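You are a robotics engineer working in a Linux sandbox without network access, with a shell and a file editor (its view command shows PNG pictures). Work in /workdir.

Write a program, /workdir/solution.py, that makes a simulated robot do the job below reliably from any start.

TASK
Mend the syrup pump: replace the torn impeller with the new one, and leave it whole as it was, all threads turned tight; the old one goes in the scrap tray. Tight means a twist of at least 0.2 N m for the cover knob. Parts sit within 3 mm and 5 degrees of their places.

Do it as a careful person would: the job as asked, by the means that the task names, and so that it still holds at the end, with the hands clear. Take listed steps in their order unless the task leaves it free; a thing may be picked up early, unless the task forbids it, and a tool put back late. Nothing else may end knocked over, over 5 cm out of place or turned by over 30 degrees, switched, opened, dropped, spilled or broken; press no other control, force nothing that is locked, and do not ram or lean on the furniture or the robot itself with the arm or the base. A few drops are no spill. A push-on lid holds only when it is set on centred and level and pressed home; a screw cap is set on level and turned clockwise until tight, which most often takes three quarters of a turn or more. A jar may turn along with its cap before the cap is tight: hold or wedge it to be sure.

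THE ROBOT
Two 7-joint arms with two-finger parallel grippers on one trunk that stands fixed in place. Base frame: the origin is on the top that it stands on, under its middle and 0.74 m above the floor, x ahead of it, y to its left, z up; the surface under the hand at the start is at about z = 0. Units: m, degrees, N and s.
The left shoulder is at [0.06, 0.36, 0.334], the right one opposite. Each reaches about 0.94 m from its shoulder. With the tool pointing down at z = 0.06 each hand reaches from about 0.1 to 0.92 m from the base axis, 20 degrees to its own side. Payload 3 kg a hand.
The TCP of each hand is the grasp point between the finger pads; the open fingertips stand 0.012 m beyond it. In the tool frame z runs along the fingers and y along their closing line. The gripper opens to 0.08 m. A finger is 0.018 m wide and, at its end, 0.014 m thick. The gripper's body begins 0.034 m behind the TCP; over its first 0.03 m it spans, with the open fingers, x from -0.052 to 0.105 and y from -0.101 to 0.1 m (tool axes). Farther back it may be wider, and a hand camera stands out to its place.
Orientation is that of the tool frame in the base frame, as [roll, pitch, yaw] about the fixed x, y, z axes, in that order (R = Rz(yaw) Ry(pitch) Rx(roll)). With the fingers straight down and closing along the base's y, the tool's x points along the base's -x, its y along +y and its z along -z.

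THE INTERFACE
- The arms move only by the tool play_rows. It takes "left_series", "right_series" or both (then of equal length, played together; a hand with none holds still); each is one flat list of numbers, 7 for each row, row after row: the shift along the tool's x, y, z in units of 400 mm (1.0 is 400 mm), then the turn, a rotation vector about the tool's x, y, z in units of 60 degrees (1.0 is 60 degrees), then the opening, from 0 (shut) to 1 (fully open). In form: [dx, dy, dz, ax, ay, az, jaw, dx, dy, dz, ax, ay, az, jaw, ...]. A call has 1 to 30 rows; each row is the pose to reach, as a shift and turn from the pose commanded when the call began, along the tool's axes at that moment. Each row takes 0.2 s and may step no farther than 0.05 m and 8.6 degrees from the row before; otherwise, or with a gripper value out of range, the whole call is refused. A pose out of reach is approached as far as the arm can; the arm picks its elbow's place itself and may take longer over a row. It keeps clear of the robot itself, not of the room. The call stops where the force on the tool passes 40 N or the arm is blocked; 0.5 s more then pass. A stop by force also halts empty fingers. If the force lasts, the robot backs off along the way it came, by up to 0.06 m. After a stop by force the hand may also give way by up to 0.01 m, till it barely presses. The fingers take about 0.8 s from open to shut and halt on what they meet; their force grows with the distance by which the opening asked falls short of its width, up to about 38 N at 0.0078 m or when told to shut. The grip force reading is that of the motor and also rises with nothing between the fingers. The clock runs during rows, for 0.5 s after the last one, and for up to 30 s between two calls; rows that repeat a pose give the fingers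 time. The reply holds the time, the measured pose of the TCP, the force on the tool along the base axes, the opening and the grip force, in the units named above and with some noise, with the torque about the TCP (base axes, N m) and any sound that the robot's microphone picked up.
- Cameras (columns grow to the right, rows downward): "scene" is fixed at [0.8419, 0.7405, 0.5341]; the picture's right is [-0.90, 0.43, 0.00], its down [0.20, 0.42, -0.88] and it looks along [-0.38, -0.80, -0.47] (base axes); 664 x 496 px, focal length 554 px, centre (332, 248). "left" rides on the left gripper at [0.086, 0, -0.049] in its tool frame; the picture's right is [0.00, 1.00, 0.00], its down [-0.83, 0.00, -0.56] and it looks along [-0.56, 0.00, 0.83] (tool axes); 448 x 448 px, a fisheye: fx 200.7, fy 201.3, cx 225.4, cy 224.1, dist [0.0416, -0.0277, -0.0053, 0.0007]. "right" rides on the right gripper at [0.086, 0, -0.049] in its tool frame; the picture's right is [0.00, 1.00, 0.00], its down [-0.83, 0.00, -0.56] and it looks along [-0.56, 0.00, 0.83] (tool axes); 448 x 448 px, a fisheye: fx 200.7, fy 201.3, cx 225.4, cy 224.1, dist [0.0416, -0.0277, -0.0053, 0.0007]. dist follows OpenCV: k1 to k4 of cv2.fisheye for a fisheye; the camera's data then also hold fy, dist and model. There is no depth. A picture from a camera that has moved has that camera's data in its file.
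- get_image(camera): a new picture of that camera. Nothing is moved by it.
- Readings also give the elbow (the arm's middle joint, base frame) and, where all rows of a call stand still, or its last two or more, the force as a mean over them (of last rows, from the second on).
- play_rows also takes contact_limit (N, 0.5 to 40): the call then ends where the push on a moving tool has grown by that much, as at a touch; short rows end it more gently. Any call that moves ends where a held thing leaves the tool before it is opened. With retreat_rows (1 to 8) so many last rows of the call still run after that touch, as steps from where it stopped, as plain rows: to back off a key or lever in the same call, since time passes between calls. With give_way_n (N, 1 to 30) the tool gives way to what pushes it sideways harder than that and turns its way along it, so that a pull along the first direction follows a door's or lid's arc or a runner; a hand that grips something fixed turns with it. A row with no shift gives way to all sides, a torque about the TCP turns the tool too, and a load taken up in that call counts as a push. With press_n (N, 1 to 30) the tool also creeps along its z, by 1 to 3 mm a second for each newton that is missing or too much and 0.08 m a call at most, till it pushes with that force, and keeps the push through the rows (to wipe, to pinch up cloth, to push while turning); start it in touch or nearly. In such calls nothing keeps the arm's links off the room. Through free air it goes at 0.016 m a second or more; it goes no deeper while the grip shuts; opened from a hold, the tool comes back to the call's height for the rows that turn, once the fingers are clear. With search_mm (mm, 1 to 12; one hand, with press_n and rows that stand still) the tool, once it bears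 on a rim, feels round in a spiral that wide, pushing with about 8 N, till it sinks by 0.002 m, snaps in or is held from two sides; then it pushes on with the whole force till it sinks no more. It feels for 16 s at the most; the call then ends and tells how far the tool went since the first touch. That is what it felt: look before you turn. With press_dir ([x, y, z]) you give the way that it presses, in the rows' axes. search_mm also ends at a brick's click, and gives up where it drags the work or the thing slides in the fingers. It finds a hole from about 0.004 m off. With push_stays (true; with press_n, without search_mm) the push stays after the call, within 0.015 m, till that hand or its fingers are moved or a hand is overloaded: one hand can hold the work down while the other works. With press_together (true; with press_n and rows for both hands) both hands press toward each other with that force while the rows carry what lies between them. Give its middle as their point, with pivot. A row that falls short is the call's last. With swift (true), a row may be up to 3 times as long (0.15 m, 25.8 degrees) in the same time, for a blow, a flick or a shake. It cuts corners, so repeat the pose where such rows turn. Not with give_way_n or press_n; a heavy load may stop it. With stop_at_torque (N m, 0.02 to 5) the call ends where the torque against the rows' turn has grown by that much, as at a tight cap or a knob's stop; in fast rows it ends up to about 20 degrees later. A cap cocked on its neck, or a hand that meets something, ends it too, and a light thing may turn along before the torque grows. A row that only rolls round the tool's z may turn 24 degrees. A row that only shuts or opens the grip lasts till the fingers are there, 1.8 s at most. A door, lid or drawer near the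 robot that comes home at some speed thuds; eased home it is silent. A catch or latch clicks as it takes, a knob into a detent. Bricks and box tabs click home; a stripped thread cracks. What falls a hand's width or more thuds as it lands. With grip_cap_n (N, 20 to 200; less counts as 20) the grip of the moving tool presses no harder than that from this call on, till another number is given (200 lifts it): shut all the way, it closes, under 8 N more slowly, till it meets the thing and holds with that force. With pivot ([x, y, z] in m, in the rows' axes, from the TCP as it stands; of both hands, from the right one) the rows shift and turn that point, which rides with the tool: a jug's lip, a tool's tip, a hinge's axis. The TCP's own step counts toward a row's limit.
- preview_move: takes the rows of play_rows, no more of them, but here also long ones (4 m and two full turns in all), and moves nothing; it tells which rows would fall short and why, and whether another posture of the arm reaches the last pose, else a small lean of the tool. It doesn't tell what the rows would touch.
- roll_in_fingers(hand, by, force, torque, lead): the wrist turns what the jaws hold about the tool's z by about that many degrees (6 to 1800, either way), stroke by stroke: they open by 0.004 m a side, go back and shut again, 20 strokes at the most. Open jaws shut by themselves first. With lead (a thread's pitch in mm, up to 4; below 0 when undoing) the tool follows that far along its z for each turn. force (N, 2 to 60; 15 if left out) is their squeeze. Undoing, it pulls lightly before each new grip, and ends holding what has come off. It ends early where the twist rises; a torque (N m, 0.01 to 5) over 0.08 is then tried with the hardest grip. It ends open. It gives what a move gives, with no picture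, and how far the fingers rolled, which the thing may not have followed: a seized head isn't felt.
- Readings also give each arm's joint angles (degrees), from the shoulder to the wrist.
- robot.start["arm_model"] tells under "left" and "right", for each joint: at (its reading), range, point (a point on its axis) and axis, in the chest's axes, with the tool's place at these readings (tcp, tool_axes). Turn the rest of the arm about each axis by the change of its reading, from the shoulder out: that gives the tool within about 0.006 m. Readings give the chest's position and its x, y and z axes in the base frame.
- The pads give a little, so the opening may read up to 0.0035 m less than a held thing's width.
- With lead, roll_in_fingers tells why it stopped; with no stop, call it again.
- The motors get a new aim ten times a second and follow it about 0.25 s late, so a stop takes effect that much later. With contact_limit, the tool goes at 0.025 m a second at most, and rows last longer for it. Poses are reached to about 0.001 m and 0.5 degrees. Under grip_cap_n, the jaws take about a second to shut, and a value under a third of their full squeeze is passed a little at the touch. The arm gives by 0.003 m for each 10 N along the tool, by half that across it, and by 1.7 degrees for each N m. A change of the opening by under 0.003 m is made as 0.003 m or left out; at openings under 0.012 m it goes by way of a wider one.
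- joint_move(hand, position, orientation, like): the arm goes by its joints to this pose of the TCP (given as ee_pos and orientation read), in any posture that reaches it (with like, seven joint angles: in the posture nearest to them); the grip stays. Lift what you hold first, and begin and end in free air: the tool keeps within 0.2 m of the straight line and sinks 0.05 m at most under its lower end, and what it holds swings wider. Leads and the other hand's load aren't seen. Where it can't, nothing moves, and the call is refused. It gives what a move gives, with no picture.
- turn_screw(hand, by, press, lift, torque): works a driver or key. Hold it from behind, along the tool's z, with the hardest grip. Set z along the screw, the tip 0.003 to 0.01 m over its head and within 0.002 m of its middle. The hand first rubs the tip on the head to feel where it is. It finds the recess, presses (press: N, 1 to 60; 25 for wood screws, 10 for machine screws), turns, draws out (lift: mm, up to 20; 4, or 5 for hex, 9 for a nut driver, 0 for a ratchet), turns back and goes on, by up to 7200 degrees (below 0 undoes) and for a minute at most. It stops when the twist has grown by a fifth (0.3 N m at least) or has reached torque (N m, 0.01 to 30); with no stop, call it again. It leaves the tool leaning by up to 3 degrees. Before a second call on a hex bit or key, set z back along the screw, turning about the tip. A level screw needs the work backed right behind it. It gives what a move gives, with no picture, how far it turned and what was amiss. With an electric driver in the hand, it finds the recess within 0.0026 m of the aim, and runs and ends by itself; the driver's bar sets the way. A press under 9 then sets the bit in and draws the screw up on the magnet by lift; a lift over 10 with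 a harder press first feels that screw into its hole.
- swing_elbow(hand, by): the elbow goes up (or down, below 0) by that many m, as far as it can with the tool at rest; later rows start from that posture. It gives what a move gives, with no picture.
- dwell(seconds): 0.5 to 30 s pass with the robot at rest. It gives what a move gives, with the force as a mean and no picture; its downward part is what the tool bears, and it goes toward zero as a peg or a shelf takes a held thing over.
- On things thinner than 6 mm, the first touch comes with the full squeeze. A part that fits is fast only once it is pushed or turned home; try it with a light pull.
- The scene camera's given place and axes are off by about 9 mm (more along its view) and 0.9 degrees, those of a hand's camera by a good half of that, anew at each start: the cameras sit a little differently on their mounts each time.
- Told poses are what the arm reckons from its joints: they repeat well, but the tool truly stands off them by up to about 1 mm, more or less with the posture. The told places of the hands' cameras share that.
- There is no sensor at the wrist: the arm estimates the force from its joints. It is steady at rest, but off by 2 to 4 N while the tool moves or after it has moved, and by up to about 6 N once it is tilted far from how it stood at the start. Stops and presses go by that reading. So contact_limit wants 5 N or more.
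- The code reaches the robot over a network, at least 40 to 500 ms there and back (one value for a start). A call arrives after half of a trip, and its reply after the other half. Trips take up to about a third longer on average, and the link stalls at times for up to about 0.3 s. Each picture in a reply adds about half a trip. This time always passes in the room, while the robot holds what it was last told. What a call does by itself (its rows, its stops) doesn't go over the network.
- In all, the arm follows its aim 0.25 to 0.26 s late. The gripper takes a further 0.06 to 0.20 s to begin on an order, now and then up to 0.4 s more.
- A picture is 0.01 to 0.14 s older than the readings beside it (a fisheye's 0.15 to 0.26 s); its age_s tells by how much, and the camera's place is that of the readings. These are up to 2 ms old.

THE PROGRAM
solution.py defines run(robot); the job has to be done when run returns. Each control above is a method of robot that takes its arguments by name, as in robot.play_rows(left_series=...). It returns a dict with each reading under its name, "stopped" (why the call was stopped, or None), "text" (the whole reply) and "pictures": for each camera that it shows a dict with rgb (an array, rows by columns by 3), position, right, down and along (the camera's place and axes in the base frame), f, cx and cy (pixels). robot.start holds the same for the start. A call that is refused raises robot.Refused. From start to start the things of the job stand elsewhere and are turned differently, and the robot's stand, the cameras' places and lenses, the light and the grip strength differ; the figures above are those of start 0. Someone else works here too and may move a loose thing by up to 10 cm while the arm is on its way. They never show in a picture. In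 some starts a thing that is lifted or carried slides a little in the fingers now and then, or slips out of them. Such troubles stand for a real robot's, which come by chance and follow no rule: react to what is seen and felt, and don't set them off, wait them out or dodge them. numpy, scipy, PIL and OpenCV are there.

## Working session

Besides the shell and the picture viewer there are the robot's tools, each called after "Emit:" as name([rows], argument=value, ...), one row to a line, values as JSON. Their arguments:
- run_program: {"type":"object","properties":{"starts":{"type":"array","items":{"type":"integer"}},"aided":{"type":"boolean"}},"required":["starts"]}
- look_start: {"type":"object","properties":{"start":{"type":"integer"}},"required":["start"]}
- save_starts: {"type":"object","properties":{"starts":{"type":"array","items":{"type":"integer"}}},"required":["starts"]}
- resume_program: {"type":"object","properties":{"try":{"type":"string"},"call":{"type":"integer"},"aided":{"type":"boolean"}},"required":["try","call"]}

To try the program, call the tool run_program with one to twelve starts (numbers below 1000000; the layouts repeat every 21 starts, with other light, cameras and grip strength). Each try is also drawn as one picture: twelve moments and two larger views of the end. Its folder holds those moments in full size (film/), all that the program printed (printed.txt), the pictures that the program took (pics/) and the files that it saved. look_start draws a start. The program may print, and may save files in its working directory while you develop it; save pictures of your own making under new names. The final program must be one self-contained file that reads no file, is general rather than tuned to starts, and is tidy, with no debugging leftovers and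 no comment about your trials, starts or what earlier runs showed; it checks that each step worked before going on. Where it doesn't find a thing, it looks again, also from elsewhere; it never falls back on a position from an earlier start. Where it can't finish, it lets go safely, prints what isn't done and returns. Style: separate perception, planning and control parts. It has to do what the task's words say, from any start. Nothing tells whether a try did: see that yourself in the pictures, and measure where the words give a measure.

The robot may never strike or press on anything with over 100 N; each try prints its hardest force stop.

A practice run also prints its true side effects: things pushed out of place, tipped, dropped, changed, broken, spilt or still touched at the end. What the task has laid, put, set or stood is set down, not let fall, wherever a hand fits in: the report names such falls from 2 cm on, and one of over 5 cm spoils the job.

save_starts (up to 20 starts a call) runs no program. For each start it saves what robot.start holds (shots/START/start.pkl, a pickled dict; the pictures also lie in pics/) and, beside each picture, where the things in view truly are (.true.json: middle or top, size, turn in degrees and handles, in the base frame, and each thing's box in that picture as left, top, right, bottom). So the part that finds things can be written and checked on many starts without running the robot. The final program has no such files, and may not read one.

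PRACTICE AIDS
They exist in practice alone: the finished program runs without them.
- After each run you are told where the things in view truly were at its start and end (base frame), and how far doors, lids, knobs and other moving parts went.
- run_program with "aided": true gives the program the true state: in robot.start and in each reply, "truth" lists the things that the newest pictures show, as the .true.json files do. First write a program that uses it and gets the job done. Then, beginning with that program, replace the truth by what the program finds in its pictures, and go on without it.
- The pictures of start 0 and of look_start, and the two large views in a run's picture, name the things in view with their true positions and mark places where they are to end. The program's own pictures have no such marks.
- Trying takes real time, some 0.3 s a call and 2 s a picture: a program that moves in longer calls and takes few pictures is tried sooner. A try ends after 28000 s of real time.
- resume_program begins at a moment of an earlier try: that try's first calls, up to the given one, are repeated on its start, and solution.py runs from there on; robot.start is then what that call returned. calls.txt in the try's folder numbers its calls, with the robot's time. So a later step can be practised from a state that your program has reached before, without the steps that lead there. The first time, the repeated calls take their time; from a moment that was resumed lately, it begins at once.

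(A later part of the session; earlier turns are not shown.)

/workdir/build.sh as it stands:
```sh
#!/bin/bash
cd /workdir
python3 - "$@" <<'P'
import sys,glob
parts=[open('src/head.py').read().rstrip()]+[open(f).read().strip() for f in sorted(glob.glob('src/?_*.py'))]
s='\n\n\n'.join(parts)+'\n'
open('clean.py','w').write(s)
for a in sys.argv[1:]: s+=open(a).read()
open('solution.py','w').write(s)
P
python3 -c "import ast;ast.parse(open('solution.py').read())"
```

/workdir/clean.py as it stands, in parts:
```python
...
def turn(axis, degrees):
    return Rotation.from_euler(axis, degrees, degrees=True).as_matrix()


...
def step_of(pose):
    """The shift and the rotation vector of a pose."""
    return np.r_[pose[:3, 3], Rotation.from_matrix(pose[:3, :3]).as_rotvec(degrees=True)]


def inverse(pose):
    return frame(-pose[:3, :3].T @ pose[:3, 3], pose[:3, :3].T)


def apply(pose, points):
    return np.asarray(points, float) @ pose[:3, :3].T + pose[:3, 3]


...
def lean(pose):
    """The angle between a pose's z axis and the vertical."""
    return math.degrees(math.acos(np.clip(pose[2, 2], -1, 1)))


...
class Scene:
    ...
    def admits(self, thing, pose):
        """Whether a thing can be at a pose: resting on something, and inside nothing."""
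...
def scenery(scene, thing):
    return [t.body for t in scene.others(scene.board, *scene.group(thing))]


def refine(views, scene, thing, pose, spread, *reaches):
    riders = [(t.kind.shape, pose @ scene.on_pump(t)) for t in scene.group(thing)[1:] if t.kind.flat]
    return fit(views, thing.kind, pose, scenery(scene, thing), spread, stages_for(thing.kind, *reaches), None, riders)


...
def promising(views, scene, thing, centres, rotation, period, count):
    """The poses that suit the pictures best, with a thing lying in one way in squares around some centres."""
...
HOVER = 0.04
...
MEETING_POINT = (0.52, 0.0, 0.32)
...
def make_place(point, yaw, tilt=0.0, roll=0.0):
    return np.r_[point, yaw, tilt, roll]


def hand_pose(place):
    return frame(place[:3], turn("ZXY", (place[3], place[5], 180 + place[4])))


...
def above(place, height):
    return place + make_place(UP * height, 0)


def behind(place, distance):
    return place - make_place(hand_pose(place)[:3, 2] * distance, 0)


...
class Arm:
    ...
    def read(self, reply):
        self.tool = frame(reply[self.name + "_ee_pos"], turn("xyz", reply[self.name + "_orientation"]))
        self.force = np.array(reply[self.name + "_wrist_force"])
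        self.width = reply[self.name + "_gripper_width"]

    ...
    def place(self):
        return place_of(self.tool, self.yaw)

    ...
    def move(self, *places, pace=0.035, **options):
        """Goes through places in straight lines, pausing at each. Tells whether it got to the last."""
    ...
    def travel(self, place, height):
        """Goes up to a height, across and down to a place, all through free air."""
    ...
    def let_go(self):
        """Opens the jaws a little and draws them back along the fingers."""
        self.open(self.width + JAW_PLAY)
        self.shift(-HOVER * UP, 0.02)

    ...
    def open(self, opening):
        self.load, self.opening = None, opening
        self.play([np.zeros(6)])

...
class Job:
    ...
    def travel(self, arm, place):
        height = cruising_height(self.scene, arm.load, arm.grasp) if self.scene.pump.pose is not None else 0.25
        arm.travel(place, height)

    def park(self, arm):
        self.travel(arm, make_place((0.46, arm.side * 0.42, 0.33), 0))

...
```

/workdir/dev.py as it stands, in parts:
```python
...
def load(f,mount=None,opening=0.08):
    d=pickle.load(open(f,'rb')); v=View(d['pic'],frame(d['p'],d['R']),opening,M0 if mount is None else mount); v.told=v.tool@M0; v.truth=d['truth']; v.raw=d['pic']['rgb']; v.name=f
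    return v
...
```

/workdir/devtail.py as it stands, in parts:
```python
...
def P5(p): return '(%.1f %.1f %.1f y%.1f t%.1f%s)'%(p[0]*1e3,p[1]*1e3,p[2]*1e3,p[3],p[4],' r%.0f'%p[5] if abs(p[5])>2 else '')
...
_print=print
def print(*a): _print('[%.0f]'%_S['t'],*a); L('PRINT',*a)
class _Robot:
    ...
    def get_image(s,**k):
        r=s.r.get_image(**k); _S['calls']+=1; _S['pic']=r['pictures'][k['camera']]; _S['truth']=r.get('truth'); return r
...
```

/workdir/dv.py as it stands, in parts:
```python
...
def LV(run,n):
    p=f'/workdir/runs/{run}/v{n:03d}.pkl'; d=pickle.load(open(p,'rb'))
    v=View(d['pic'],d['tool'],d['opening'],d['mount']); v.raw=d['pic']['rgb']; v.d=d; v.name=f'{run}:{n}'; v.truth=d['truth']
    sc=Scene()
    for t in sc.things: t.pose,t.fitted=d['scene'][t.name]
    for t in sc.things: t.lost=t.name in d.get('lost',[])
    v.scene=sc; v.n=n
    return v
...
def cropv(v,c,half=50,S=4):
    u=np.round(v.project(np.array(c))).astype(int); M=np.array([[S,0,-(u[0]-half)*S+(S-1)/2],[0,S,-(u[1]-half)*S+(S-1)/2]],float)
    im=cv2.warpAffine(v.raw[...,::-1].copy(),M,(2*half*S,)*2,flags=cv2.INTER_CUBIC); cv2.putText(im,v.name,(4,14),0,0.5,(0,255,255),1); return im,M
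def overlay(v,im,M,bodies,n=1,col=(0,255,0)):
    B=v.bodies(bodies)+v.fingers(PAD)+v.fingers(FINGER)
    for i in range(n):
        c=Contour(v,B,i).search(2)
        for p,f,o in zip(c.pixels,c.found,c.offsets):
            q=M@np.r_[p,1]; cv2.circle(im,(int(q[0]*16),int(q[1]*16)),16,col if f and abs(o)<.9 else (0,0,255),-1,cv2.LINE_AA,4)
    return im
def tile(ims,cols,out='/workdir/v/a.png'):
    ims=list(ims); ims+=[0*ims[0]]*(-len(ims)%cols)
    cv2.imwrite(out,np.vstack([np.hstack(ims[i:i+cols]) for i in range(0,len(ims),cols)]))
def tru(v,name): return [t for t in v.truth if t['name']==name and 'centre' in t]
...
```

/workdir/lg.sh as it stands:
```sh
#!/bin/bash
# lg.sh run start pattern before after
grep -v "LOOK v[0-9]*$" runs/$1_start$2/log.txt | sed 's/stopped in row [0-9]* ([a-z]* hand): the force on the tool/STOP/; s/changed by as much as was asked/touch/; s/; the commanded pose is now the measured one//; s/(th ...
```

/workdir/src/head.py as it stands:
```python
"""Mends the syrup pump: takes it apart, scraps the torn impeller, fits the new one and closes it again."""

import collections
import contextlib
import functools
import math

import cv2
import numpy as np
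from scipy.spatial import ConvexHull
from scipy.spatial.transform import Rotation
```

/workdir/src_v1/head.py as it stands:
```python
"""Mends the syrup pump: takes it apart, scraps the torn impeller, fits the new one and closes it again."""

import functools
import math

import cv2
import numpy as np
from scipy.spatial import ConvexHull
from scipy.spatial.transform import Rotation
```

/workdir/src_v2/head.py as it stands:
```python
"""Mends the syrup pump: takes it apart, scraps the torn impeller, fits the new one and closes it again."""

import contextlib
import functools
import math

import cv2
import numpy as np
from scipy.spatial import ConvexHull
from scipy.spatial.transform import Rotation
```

```bash
cd /workdir; grep -c TURN_OVER runs/019_*/log.txt; ./lg.sh 019 9 "DEVDROP right knob" 0 400 2 | grep -v "^#" | sed -n '8,22p' | cut -c1-160; echo ...; ./lg.sh 019 9 "could not be lined" 45 0 | grep -v "^#" | cut -c1-170; echo; ./lg.sh 019 11 "DEVDROP wear" 0 18| grep -v "^#"; echo; ./lg.sh 019 8 "DEVDROP cover" 0 22| grep -v "^#"; echo;  ./lg.sh 019 10 "DEVDROP new" 0 22| grep -v "^#"; cat dv.py
```

```text
runs/019_start1/log.txt:0
runs/019_start10/log.txt:0
runs/019_start11/log.txt:0
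runs/019_start16/log.txt:0
runs/019_start18/log.txt:0
runs/019_start19/log.txt:0
runs/019_start3/log.txt:0
runs/019_start6/log.txt:0
runs/019_start8/log.txt:0
runs/019_start9/log.txt:0
LAY_DOWN right right knob
DEVDROP right knob
PRINT Setback: the right knob slipped out of the fingers.
BACK_OFF right right knob
FETCH right right knob
SEARCH right right knob
find_lost v014 right knob e0.81 c1.00 s1.00 (469.9 -182.4 39.6 y-0.0 l179.8) ERR [-0.1, -0.4, -0.4] yaw -1.0 tt 180 12.5s
find_near v017 right knob e0.71 c1.00 s1.00 (469.9 -182.3 40.1 y120.7 l179.6) ERR [0.0, -0.3, 0.1] yaw -0.3 tt 180 0.1s
LAY_DOWN right right knob
find_in_hand v018 right knob e0.70 c1.00 s0.87 (514.0 -286.5 64.5 y149.8 l157.9) ERR [-0.0, -0.0, 0.7] yaw -3.2 tt 158 0.5s change [-0.7 -0.1 -0.6] lean 179.3
FETCH right left knob
find_near v019 pump e0.90 c1.00 s0.98 (524.7 20.1 8.1 y89.6 l0.0) ERR [-0.3, 0.1, 0.1] yaw -0.4 tt 0 0.2s
find_on_seat v019 left knob e0.74 c1.00 s1.00 (525.0 66.1 108.2 y178.3 l0.0) ERR [-0.0, 0.1, 0.2] yaw -1.7 tt 0 0.3s
LAY_DOWN right left knob
find_in_hand v020 left knob e0.70 c1.00 s0.87 (454.3 -139.7 28.3 y61.1 l0.4) ERR [-0.7, -0.7, 1.3] yaw -1.9 tt 0 0.4s change [-0.   0.1  0. ] lean 0.1
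...
find_in_hand v092 right knob e0.72 c1.00 s0.88 (513.1 -269.6 60.4 y90.3 l138.3) ERR [-0.6, 0.7, 0.4] yaw -4.7 tt 138 0.4s change [-0.3  0.1 -0.4] lean 179.9
FETCH right right knob
find_near v093 right knob NONE 0.1s
SEARCH right right knob
find_lost v094 right knob e0.77 c1.00 s1.00 (532.8 -285.2 39.5 y41.5 l179.8) ERR [-0.3, -0.2, -0.5] yaw 2.5 tt 180 3.5s
find_near v097 right knob e0.73 c1.00 s1.00 (532.5 -285.0 39.8 y98.5 l179.7) ERR [-0.5, 0.1, -0.2] yaw -0.5 tt 180 0.1s
LAY_DOWN right right knob
find_in_hand v098 right knob e0.70 c1.00 s0.88 (513.8 -285.8 62.8 y89.9 l158.0) ERR [0.2, 0.1, -0.1] yaw 0.9 tt 158 0.4s change [-0.3  0.  -0.6] lean 179.5
FETCH right right knob
find_near v099 right knob NONE 0.1s
SEARCH right right knob
find_lost v100 right knob e0.77 c1.00 s1.00 (520.7 -275.2 39.8 y28.9 l179.7) ERR [-0.3, -0.3, -0.2] yaw -0.1 tt 180 3.9s
find_near v103 right knob e0.75 c1.00 s1.00 (520.4 -275.4 40.2 y88.7 l179.9) ERR [-0.6, -0.4, 0.2] yaw -0.3 tt 180 0.1s
PRINT Setback: the right knob could not be lined up.

DEVDROP wear plate
PRINT Setback: the wear plate slipped out of the fingers.
BACK_OFF right wear plate
FETCH right wear plate
SEARCH right wear plate
find_lost v020 wear plate e0.82 c1.00 s1.00 (484.1 -187.8 13.3 y89.9 l4.3) ERR [0.1, -0.5, -0.7] yaw -0.1 tt 6 1.4s
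find_near v023 wear plate NONE 0.1s
SEARCH right wear plate

DEVDROP cover
PRINT Setback: the cover slipped out of the fingers.
BACK_OFF right cover
FETCH right cover
SEARCH right cover
find_lost v018 cover NONE 39.0s
find_lost v021 cover NONE 37.3s
find_lost v024 cover NONE 33.8s

DEVDROP new impeller
PRINT Setback: the new impeller slipped out of the fingers.
BACK_OFF left new impeller
FETCH left new impeller
SEARCH left new impeller
find_lost v028 new impeller NONE 15.8s
find_lost v031 new impeller NONE 15.3s
find_lost v034 new impeller NONE 3.6s
# dev helpers for runs made with devtail
import pickle,glob,os,sys,time
exec(open('/workdir/src/head.py').read())
for f in sorted(glob.glob('/workdir/src/[a-f]_*.py')): exec(compile(open(f).read(),f,'exec'))
np.set_printoptions(precision=2,suppress=True,linewidth=170)
def LV(run,n):
    p=f'/workdir/runs/{run}/v{n:03d}.pkl'; d=pickle.load(open(p,'rb'))
    v=View(d['pic'],d['tool'],d['opening'],d['mount']); v.raw=d['pic']['rgb']; v.d=d; v.name=f'{run}:{n}'; v.truth=d['truth']
    sc=Scene()
    for t in sc.things: t.pose,t.fitted=d['scene'][t.name]
    for t in sc.things: t.lost=t.name in d.get('lost',[])
    v.scene=sc; v.n=n
    return v
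def orthov(v,c,z,half=0.03,N=400,yaw=0):
    g=np.linspace(half,-half,N); X,Y=np.meshgrid(g,g,indexing='ij')
    P=np.stack([X,Y,0*X],-1)@turn('z',yaw).T+(c[0],c[1],z)
    im=cv2.remap(v.raw[...,::-1].copy(),*v.project(P).astype(np.float32).transpose(2,0,1),cv2.INTER_CUBIC)
    cv2.putText(im,v.name,(4,14),0,0.5,(0,255,255),1); return im
def cropv(v,c,half=50,S=4):
    u=np.round(v.project(np.array(c))).astype(int); M=np.array([[S,0,-(u[0]-half)*S+(S-1)/2],[0,S,-(u[1]-half)*S+(S-1)/2]],float)
    im=cv2.warpAffine(v.raw[...,::-1].copy(),M,(2*half*S,)*2,flags=cv2.INTER_CUBIC); cv2.putText(im,v.name,(4,14),0,0.5,(0,255,255),1); return im,M
def overlay(v,im,M,bodies,n=1,col=(0,255,0)):
    B=v.bodies(bodies)+v.fingers(PAD)+v.fingers(FINGER)
    for i in range(n):
        c=Contour(v,B,i).search(2)
        for p,f,o in zip(c.pixels,c.found,c.offsets):
            q=M@np.r_[p,1]; cv2.circle(im,(int(q[0]*16),int(q[1]*16)),16,col if f and abs(o)<.9 else (0,0,255),-1,cv2.LINE_AA,4)
    return im
def tile(ims,cols,out='/workdir/v/a.png'):
    ims=list(ims); ims+=[0*ims[0]]*(-len(ims)%cols)
    cv2.imwrite(out,np.vstack([np.hstack(ims[i:i+cols]) for i in range(0,len(ims),cols)]))
def tru(v,name): return [t for t in v.truth if t['name']==name and 'centre' in t]
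def truepose(v,thing,near=None):
    n={'cover':'pump cover','pump':'syrup pump'}.get(thing.name,'cover knob' if 'knob' in thing.name else thing.name)
    c=tru(v,n) if v.truth else []
    if not c: return None
    near=thing.pose if near is None else near
    t=min(c,key=lambda t:np.linalg.norm(t['centre']-near[:3,3])) if near is not None else c[0]
    h={'syrup pump':.054}.get(n,thing.kind.middle[2])
    return upright(t['centre'][0],t['centre'][1],t['centre'][2]-h,t['yaw']+(30 if thing.kind.period==60 else 0))
```

```bash
cd /workdir; python3 -c "
import pickle
d=pickle.load(open('shots/0/start.pkl','rb'))
m=d['arm_model']['right']
print(m if not isinstance(m,dict) else '\n'.join(f'{k}: {v}' for k,v in m.items()))
"; grep -h "out of reach" runs/01[6-9]_*/log.txt | sed 's/.*approached as far as the arm can: //; s/row [0-9]*//g; s/[0-9.]* m/X m/g; s/[0-9.]* deg/X deg/g' | cut -c1-120 | sort | uniq -c | sort -rn | head
```

```text
at: [13.28, 7.34, 5.33, 102.29, -0.71, 70.41, 18.8]
range: [[-164.0, 164.0], [-99.0, 99.0], [-164.0, 164.0], [6.0, 174.0], [-164.0, 164.0], [-33.0, 179.0], [-209.0, 119.0]]
point: [[0.06, -0.36, 0.0], [0.06, -0.36, 0.0], [0.0993, -0.3507, 0.3134], [0.1768, -0.3246, 0.3029], [0.5458, -0.2, 0.2518], [0.5458, -0.2, 0.2518], [0.6291, -0.1716, 0.1448]]
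axis: [[0.0, 0.0, 1.0], [-0.2297, 0.9733, 0.0], [0.1244, 0.0294, 0.9918], [-0.3183, 0.9479, 0.0119], [0.8918, 0.3037, -0.3355], [-0.3223, 0.9467, 0.0003], [-0.0002, 0.0002, -1.0]]
slides: [False, False, False, False, False, False, False]
tcp: [0.6291, -0.1716, 0.0448]
tool_axes: [[-1.0, 0.0001, 0.0002], [0.0001, 1.0, 0.0002], [-0.0002, 0.0002, -1.0]]
     29  (: the arm is stretched; short by X m and X degrees)
     25  (: joint 6 at its end (1 is at the shoulder); short by X m and X degrees)
      8  (: joint 1, 7 at its end (1 is at the shoulder); short by X m and X degrees)
      1  (: joint 5, 6 at its end (1 is at the shoulder); short by X m and X degrees)
```

```bash
cd /workdir; ./lg.sh 019 11 "DEVDROP wear" 0 48 | tail -38 | cut -c1-170; cat > /tmp/g.py <<'E'
exec(open('/workdir/dv.py').read())
ims=[]
for n in (18,19,20):
    v=LV('019_start8',n); t=tru(v,'pump cover'); print(t and {k:t[0][k] for k in t[0] if k in('centre','yaw','tilt')}); ims.append(cropv(v,(0.55,-0.095,0.027),70,3)[0])
for n in (28,29,30):
    v=LV('019_start10',n); t=tru(v,'new impeller'); print(t and {k:t[0][k] for k in t[0] if k in('centre','yaw','tilt')}); ims.append(cropv(v,(0.634,0.117,0.027),70,3)[0])
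for n in (23,24,27):
    v=LV('019_start11',n); t=tru(v,'wear plate'); print(t and {k:t[0][k] for k in t[0] if k in('centre','yaw','tilt')}); ims.append(cropv(v,(0.5,-0.185,0.017),105,2)[0])
tile(ims,3)
E
python3 /tmp/g.py
```

```text
#193 385.6 r  (485.9 -230.3 229.8 y171.9 t0.1) F [-0.3, 1.0, -0.6] w 0.0801 0.1  
find_lost v020 wear plate e0.82 c1.00 s1.00 (484.1 -187.8 13.3 y89.9 l4.3) ERR [0.1, -0.5, -0.7] yaw -0.1 tt 6 1.4s
#195 391.6 r  (484.2 -187.6 63.5 y89.8 t0.2) F [-0.1, -0.6, 1.7] w 0.0741 0.2  
find_near v023 wear plate NONE 0.1s
SEARCH right wear plate
#197 396.9 r  (483.9 -187.3 229.5 y-43.1 t-0.2) F [-1.2, 1.0, -0.2] w 0.0801 0.1  
#198 397.8 r  (484.0 -187.3 229.4 y-42.9 t-0.2) F [-1.1, 1.0, -0.1] w 0.0801 0.1  
#200 401.8 r  (484.8 -187.1 229.8 y67.0 t0.0) F [-0.5, -0.6, -0.1] w 0.0801 0.1  
#202 405.8 r  (484.9 -187.5 229.6 y177.1 t-0.3) F [0.0, -0.6, 0.6] w 0.0801 0.1  
find_lost v024 wear plate e0.79 c1.00 s1.00 (523.2 -179.0 11.7 y100.8 l5.9) ERR [0.5, -0.7, -0.3] yaw -0.2 tt 8 4.5s
PRINT Setback: there is no room for the hand at the wear plate.
BACK_OFF right wear plate
#204 411.6 r  (484.8 -187.6 229.5 y177.0 t-0.3) F [0.0, -0.6, 0.6] w 0.0801 0.0  
#205 413.0 r  (484.3 -187.6 259.9 y177.0 t-0.3) F [0.0, -1.6, -1.1] w 0.0801 0.1  
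FETCH right wear plate
SEARCH right wear plate
#206 418.0 r  (513.1 -181.2 238.2 y15.0 t0.1) F [-0.2, -0.6, 1.0] w 0.0801 0.0  
#207 420.4 r  (523.6 -179.0 229.3 y-43.7 t0.0) F [-0.5, -0.2, 0.8] w 0.0801 0.0  
#209 424.5 r  (524.0 -178.5 229.3 y66.4 t0.1) F [-0.5, 1.0, 0.1] w 0.0801 0.0  
#211 428.5 r  (523.6 -178.6 229.8 y176.3 t0.2) F [-0.8, -0.6, -0.1] w 0.0801 0.1  
find_lost v027 wear plate e0.87 c1.00 s1.00 (522.8 -178.6 11.7 y100.4 l5.8) ERR [0.1, -0.4, -0.3] yaw -0.6 tt 8 4.2s
PRINT Setback: there is no room for the hand at the wear plate.
BACK_OFF right wear plate
#213 433.9 r  (523.6 -178.7 229.7 y176.2 t0.2) F [-0.7, -0.6, 0.0] w 0.0801 0.1  
#214 435.4 r  (523.3 -179.0 259.3 y176.2 t0.2) F [-0.5, 0.6, -1.5] w 0.0801 0.0  
FETCH right wear plate
SEARCH right wear plate
#215 440.5 r  (523.2 -178.4 237.6 y14.9 t0.0) F [-0.9, 0.3, 1.3] w 0.0801 0.0  
#216 442.9 r  (522.9 -178.7 229.4 y-43.8 t-0.2) F [-1.6, -0.5, 1.3] w 0.0801 0.2  
#218 447.0 r  (523.7 -178.7 229.2 y66.2 t0.1) F [-0.9, -1.2, -0.2] w 0.0801 0.0  
#220 451.1 r  (523.6 -178.4 229.3 y176.4 t0.1) F [-0.7, 0.2, 1.1] w 0.0801 0.0  
find_lost v030 wear plate e0.86 c1.00 s1.00 (522.8 -178.9 11.6 y100.5 l5.4) ERR [0.1, -0.6, -0.4] yaw -0.5 tt 8 4.5s
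PRINT Setback: there is no room for the hand at the wear plate.
BACK_OFF right wear plate
#222 456.9 r  (523.6 -178.5 229.3 y176.3 t0.1) F [-0.7, 0.3, 1.1] w 0.0801 0.0  
#223 458.3 r  (523.1 -177.9 259.1 y176.3 t0.1) F [-0.5, -1.4, -1.2] w 0.0801 0.0  
FETCH right wear plate
SEARCH right wear plate
{'centre': [0.55, -0.095, 0.027], 'yaw': 47.0, 'tilt': 129}
{'centre': [0.55, -0.095, 0.027], 'yaw': 47.0, 'tilt': 129}
{'centre': [0.55, -0.095, 0.027], 'yaw': 47.0, 'tilt': 129}
{'centre': [0.634, 0.117, 0.025], 'yaw': -60.0, 'tilt': 118}
{'centre': [0.634, 0.117, 0.025], 'yaw': -60.0, 'tilt': 118}
{'centre': [0.634, 0.117, 0.025], 'yaw': -60.0, 'tilt': 118}
{'centre': [0.523, -0.178, 0.016], 'yaw': 101.0, 'tilt': 8}
{'centre': [0.523, -0.178, 0.016], 'yaw': 101.0, 'tilt': 8}
{'centre': [0.523, -0.178, 0.016], 'yaw': 101.0, 'tilt': 8}
```

View /workdir/v/a.png

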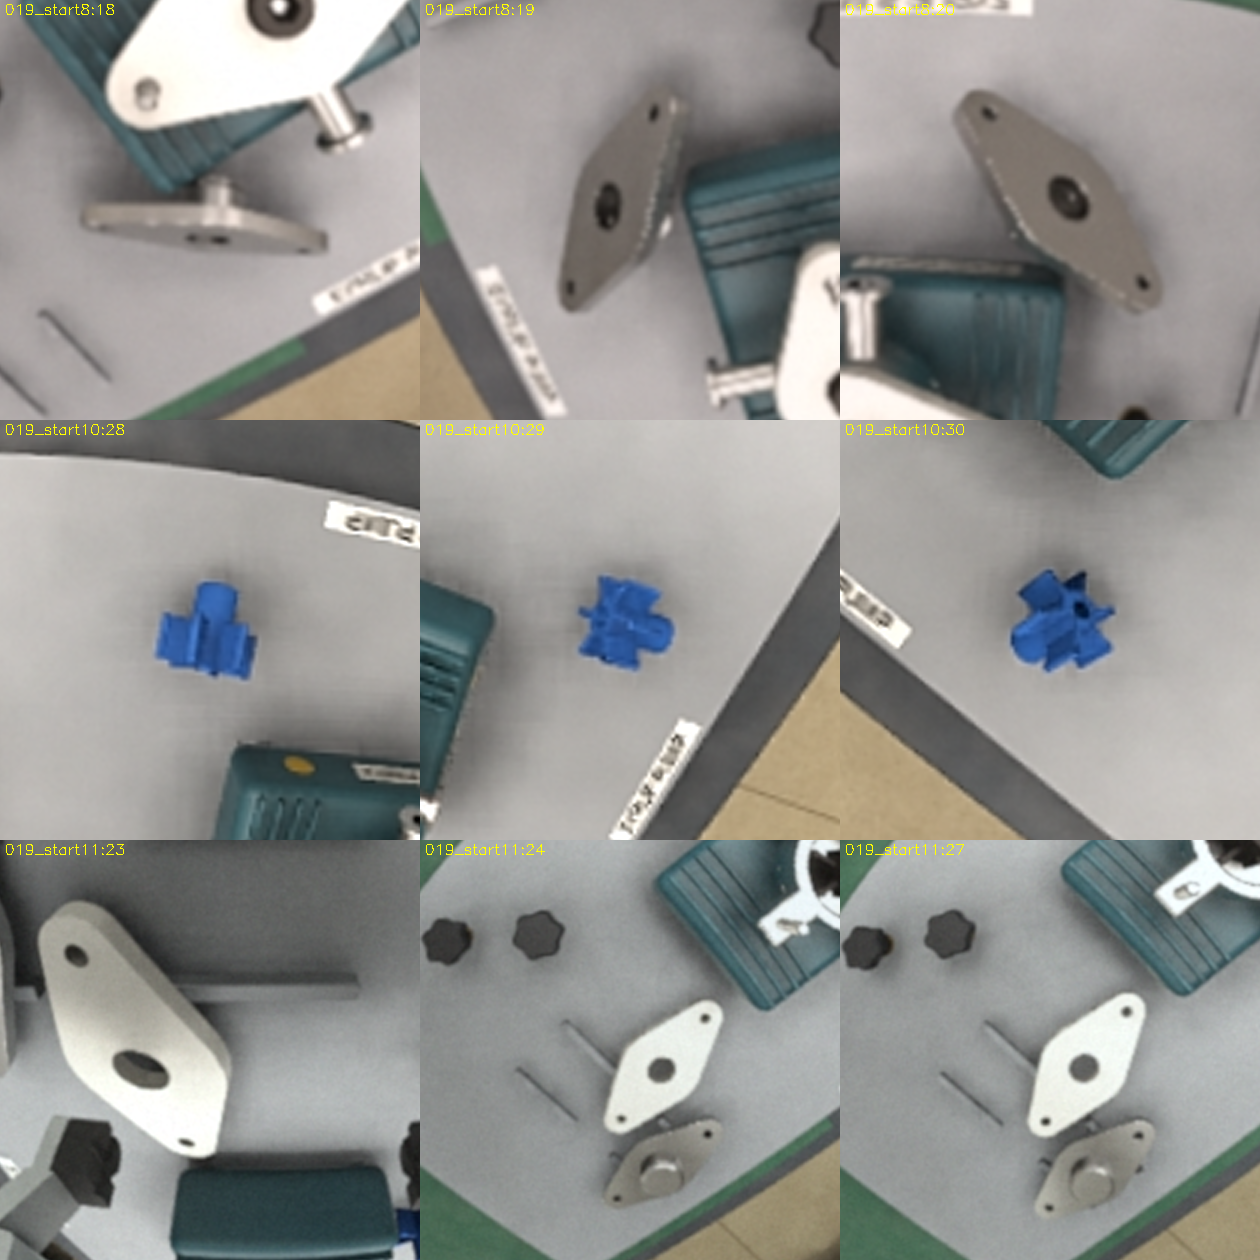

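```bash
cd /workdir
cat > devx.py <<'E'

def run(robot):
    r=_Robot(robot); job=Job(r); R,Lf=job.right,job.left
    def pv(arm,place):
        way=[arm.place+(above(place,.17-place[2])-arm.place)*k/3 for k in (1,2,3)]+[place]
        rows=[float(v) for p in way for s in [step_of(inverse(arm.aim)@hand_pose(p))] for v in (*s[:3]/.4,*s[3:]/60,1)]
        t=_time.time(); q=robot.preview_move(**{arm.name+'_series':rows}); _print(P5(place),[k for k in q if k not in('text',)][:6],q['stopped'] if 'stopped' in q else '',q['text'][:420],round(_time.time()-t,2))
    job.park(Lf)
    pv(R,make_place((.477,-.318,.04),175,48)); pv(R,make_place((.547,.13,.03),83,37)); pv(R,make_place((.5,-.2,.03),90,20)); pv(R,make_place((.5,-.2,.03),250,0))
    for g,t in ((R,Lf),(Lf,R)):
        g.opening=0.0; t.opening=.042
        try:
            job.travel(g,make_place(MEETING_POINT,-90*g.side,-90))
            p=make_place(np.array(MEETING_POINT)+(0,t.side*.031,0),-90*t.side,-90)
            job.travel(t,behind(p,HOVER)); _print(t.move(behind(p,.012),p,pace=.008,contact_limit=14),P5(g.place),P5(t.place),g.force,t.force)
            robot.get_image(camera='scene'); g.let_go()
        except Trouble as e: _print(e,P5(g.place),P5(t.place))
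        job.park(g); job.park(t)
E
./build.sh devtail.py devx.py
```

```text
(no output)
```

Emit:
run_program(starts=[0], aided=true)

```text
start 0: the program ran to its end; ended at 44 s after 21 calls; force stops 0; side effects: none; picture: runs/020_start0/film.png
truly, at the start (base frame, m): new impeller middle [0.418, 0.157, 0.026], turned 37.0 degrees; wear plate middle [0.525, 0.02, 0.096], turned 90.0 degrees; pump cover middle [0.525, 0.02, 0.113], turned 90.0 degrees; cover knob middle [0.525, -0.026, 0.124], turned 90.0 degrees; cover knob middle [0.525, 0.066, 0.124], turned 90.0 degrees; scrap tray top [0.535, 0.3, 0.012], turned 90.0 degrees; scrap tray middle [0.535, 0.3, 0.02], turned 90.0 degrees; stapler arm middle [0.34, 0.659, 0.201], turned to -0.0 degrees (shut 0.0, open 9.0); stapler middle [0.34, 0.66, 0.176], turned -100.0 degrees; tape dispenser middle [0.55, 0.65, 0.196], turned -90.0 degrees; syrup pump middle [0.525, 0.02, 0.062], turned 90.0 degrees; syrup pump board middle [0.535, 0.02, 0.008], turned 90.0 degrees; syrup pump leaflet middle [0.179, 0.063, 0.133], turned 90.0 degrees
truly, at the end (base frame, m): new impeller middle [0.418, 0.157, 0.026], turned 37.0 degrees; wear plate middle [0.525, 0.02, 0.096], turned 90.0 degrees; pump cover middle [0.525, 0.02, 0.113], turned 90.0 degrees; cover knob middle [0.525, -0.026, 0.124], turned 90.0 degrees; cover knob middle [0.525, 0.066, 0.124], turned 90.0 degrees; scrap tray top [0.535, 0.3, 0.012], turned 90.0 degrees; tape dispenser middle [0.55, 0.65, 0.196], turned -90.0 degrees; stapler arm middle [0.34, 0.659, 0.201], turned to -0.0 degrees (shut 0.0, open 9.0); stapler middle [0.34, 0.66, 0.176], turned -100.0 degrees; scrap tray middle [0.535, 0.3, 0.02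], turned 90.0 degrees; cheesecloth middle [0.27, -0.409, 0.028], its own corners [[0.286, -0.39, 0.009], [0.327, -0.301, 0.005], [0.294, -0.473, 0.03], [0.23, -0.557, 0.001]], 21% lying open
truly, parts that move: stapler arm turns from 0 (shut) to 9 (open) degrees: -0 at the start, -0 to -0 on the way, -0 at the end
(477.0 -318.0 40.0 y175.0 t48.0) ['stopped', 'every row is in reach', 'truth', 'pictures'] None every row is in reach 0.09
(547.0 130.0 30.0 y83.0 t37.0) ['stopped', 'right hand would fall short', 'truth', 'pictures'] None right hand would fall short: row 4 (row 4: the arm is stretched; short by 0.023 m and 0.0 degrees; no clear posture reaches the last pose from here; it does with the tool turned by [9.0, -10.0, 6.0] degrees about the base axes) 0.31
(500.0 -200.0 30.0 y90.0 t20.0) ['stopped', 'every row is in reach', 'truth', 'pictures'] None every row is in reach 0.08
(500.0 -200.0 30.0 y250.0 t0.0) ['stopped', 'every row is in reach', 'truth', 'pictures'] None every row is in reach 0.7
True (519.8 -0.1 320.5 y90.1 t-90.0) (520.5 30.9 320.2 y-90.1 t-89.7) [ 0.3 -3.  -2. ] [-4.3  3.6  0. ]
True (519.8 -0.3 319.6 y-90.1 t-90.0) (520.0 -31.1 319.8 y89.9 t-90.0) [-3.1  3.3  0.4] [-1.3 -0.5 -1.1]
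```

```bash
cd /workdir; cat /tmp/f2.py; cat > /tmp/g.py <<'E'
exec(open('/workdir/dv.py').read())
V=[LV('019_start8',n) for n in (18,19,20)]; sc=V[0].scene; th=sc.cover
for fall in (120,130):
  for spin in (0,22,-22):
    rot=turn('zx',(spin,fall))
    poses=promising(V,sc,th,[(0.55,-0.095,0.01)],rot,360,5)
    S=[refine(V,sc,th,p,(0.004,0.004,0.005,7,7,7),6,4,3) for p in poses]
    print(fall,spin,[(round(s.score,2),round(s.edges,2),round(s.seen,2),(apply(s.pose,th.kind.middle)*1e3).round(),round(lean(s.pose)),sc.admits(th,s.pose)) for s in sorted(S,key=lambda s:-s.score)[:2]])
    if fall==130 and spin==0: best=max(S,key=lambda s:s.score)
tile([overlay(v,*cropv(v,(0.55,-0.095,0.027),70,3),[(th.kind.shape,best.pose)]+scenery(sc,th)) for v in V],3)
E
python3 /tmp/g.py
```

```text
exec(open('/workdir/dv.py').read())
import multiprocessing as mp,re
cv2.setNumThreads(1)
C=[('016_start11',47,'cover'),('016_start4',10,'cover'),('016_start10',35,'wear plate'),('018_start16',10,'cover'),('018_start19',48,'wear plate'),('018_start18',77,'cover'),('016_start19',17,'left knob'),('016_start18',16,'left knob'),('016_start15',6,'right knob'),('016_start11',16,'wear plate'),('016_start10',10,'cover'),('016_start30',35,'wear plate'),('016_start15',42,'torn impeller'),('018_start1',34,'torn impeller')]
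def job(c):
    run,n,name=c
    V=[LV(run,n+k) for k in range(3)]; sc=V[0].scene; th=[t for t in sc.things if t.name==name][0]
    t0=time.process_time(); s=find_lost(V,sc,th,*th.pose[:2,3]); dt=time.process_time()-t0
    if not s: return f'{c} NONE {dt:.0f}s'
    sc.note(th,s.pose); tp=truepose(V[0],th,s.pose)
    pickle.dump({t.name:(t.pose,t.fitted) for t in sc.things},open(f'/tmp/case_{run}_{n}.pkl','wb'))
    return f'{c} {s.score:.2f} lean {lean(s.pose):.0f}/{lean(th.pose):.0f} fit {th.fitted} err {((apply(s.pose,th.kind.middle)-apply(tp,th.kind.middle))*1e3).round(1)} {dt:.0f}s yelev {np.degrees(np.arcsin(s.pose[2,1])):.0f}'
for r in mp.Pool(os.cpu_count()).map(job,C,1): print(r)
120 0 [(np.float64(0.49), np.float64(0.49), np.float64(1.0), array([551., -97.,  32.]), 121, np.True_), (np.float64(0.36), np.float64(0.36), np.float64(0.76), array([ 509., -100.,   33.]), 116, False)]
120 22 [(np.float64(0.49), np.float64(0.49), np.float64(1.0), array([553., -95.,  31.]), 120, np.True_), (np.float64(0.36), np.float64(0.36), np.float64(0.76), array([522., -86.,  30.]), 122, False)]
120 -22 [(np.float64(0.58), np.float64(0.58), np.float64(1.0), array([550., -96.,  35.]), 126, np.False_), (np.float64(0.34), np.float64(0.35), np.float64(0.48), array([519., -39.,  33.]), 120, False)]
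130 0 [(np.float64(0.78), np.float64(0.78), np.float64(0.99), array([550., -96.,  27.]), 129, np.True_), (np.float64(0.27), np.float64(0.27), np.float64(0.74), array([518., -94.,  28.]), 129, False)]
130 22 [(np.float64(0.54), np.float64(0.54), np.float64(1.0), array([552., -94.,  31.]), 126, np.True_), (np.float64(0.3), np.float64(0.3), np.float64(0.79), array([515., -99.,  29.]), 127, False)]
130 -22 [(np.float64(0.41), np.float64(0.41), np.float64(0.76), array([522., -91.,  29.]), 128, False), (np.float64(0.36), np.float64(0.36), np.float64(0.98), array([ 561., -103.,   29.]), 129, np.True_)]
```

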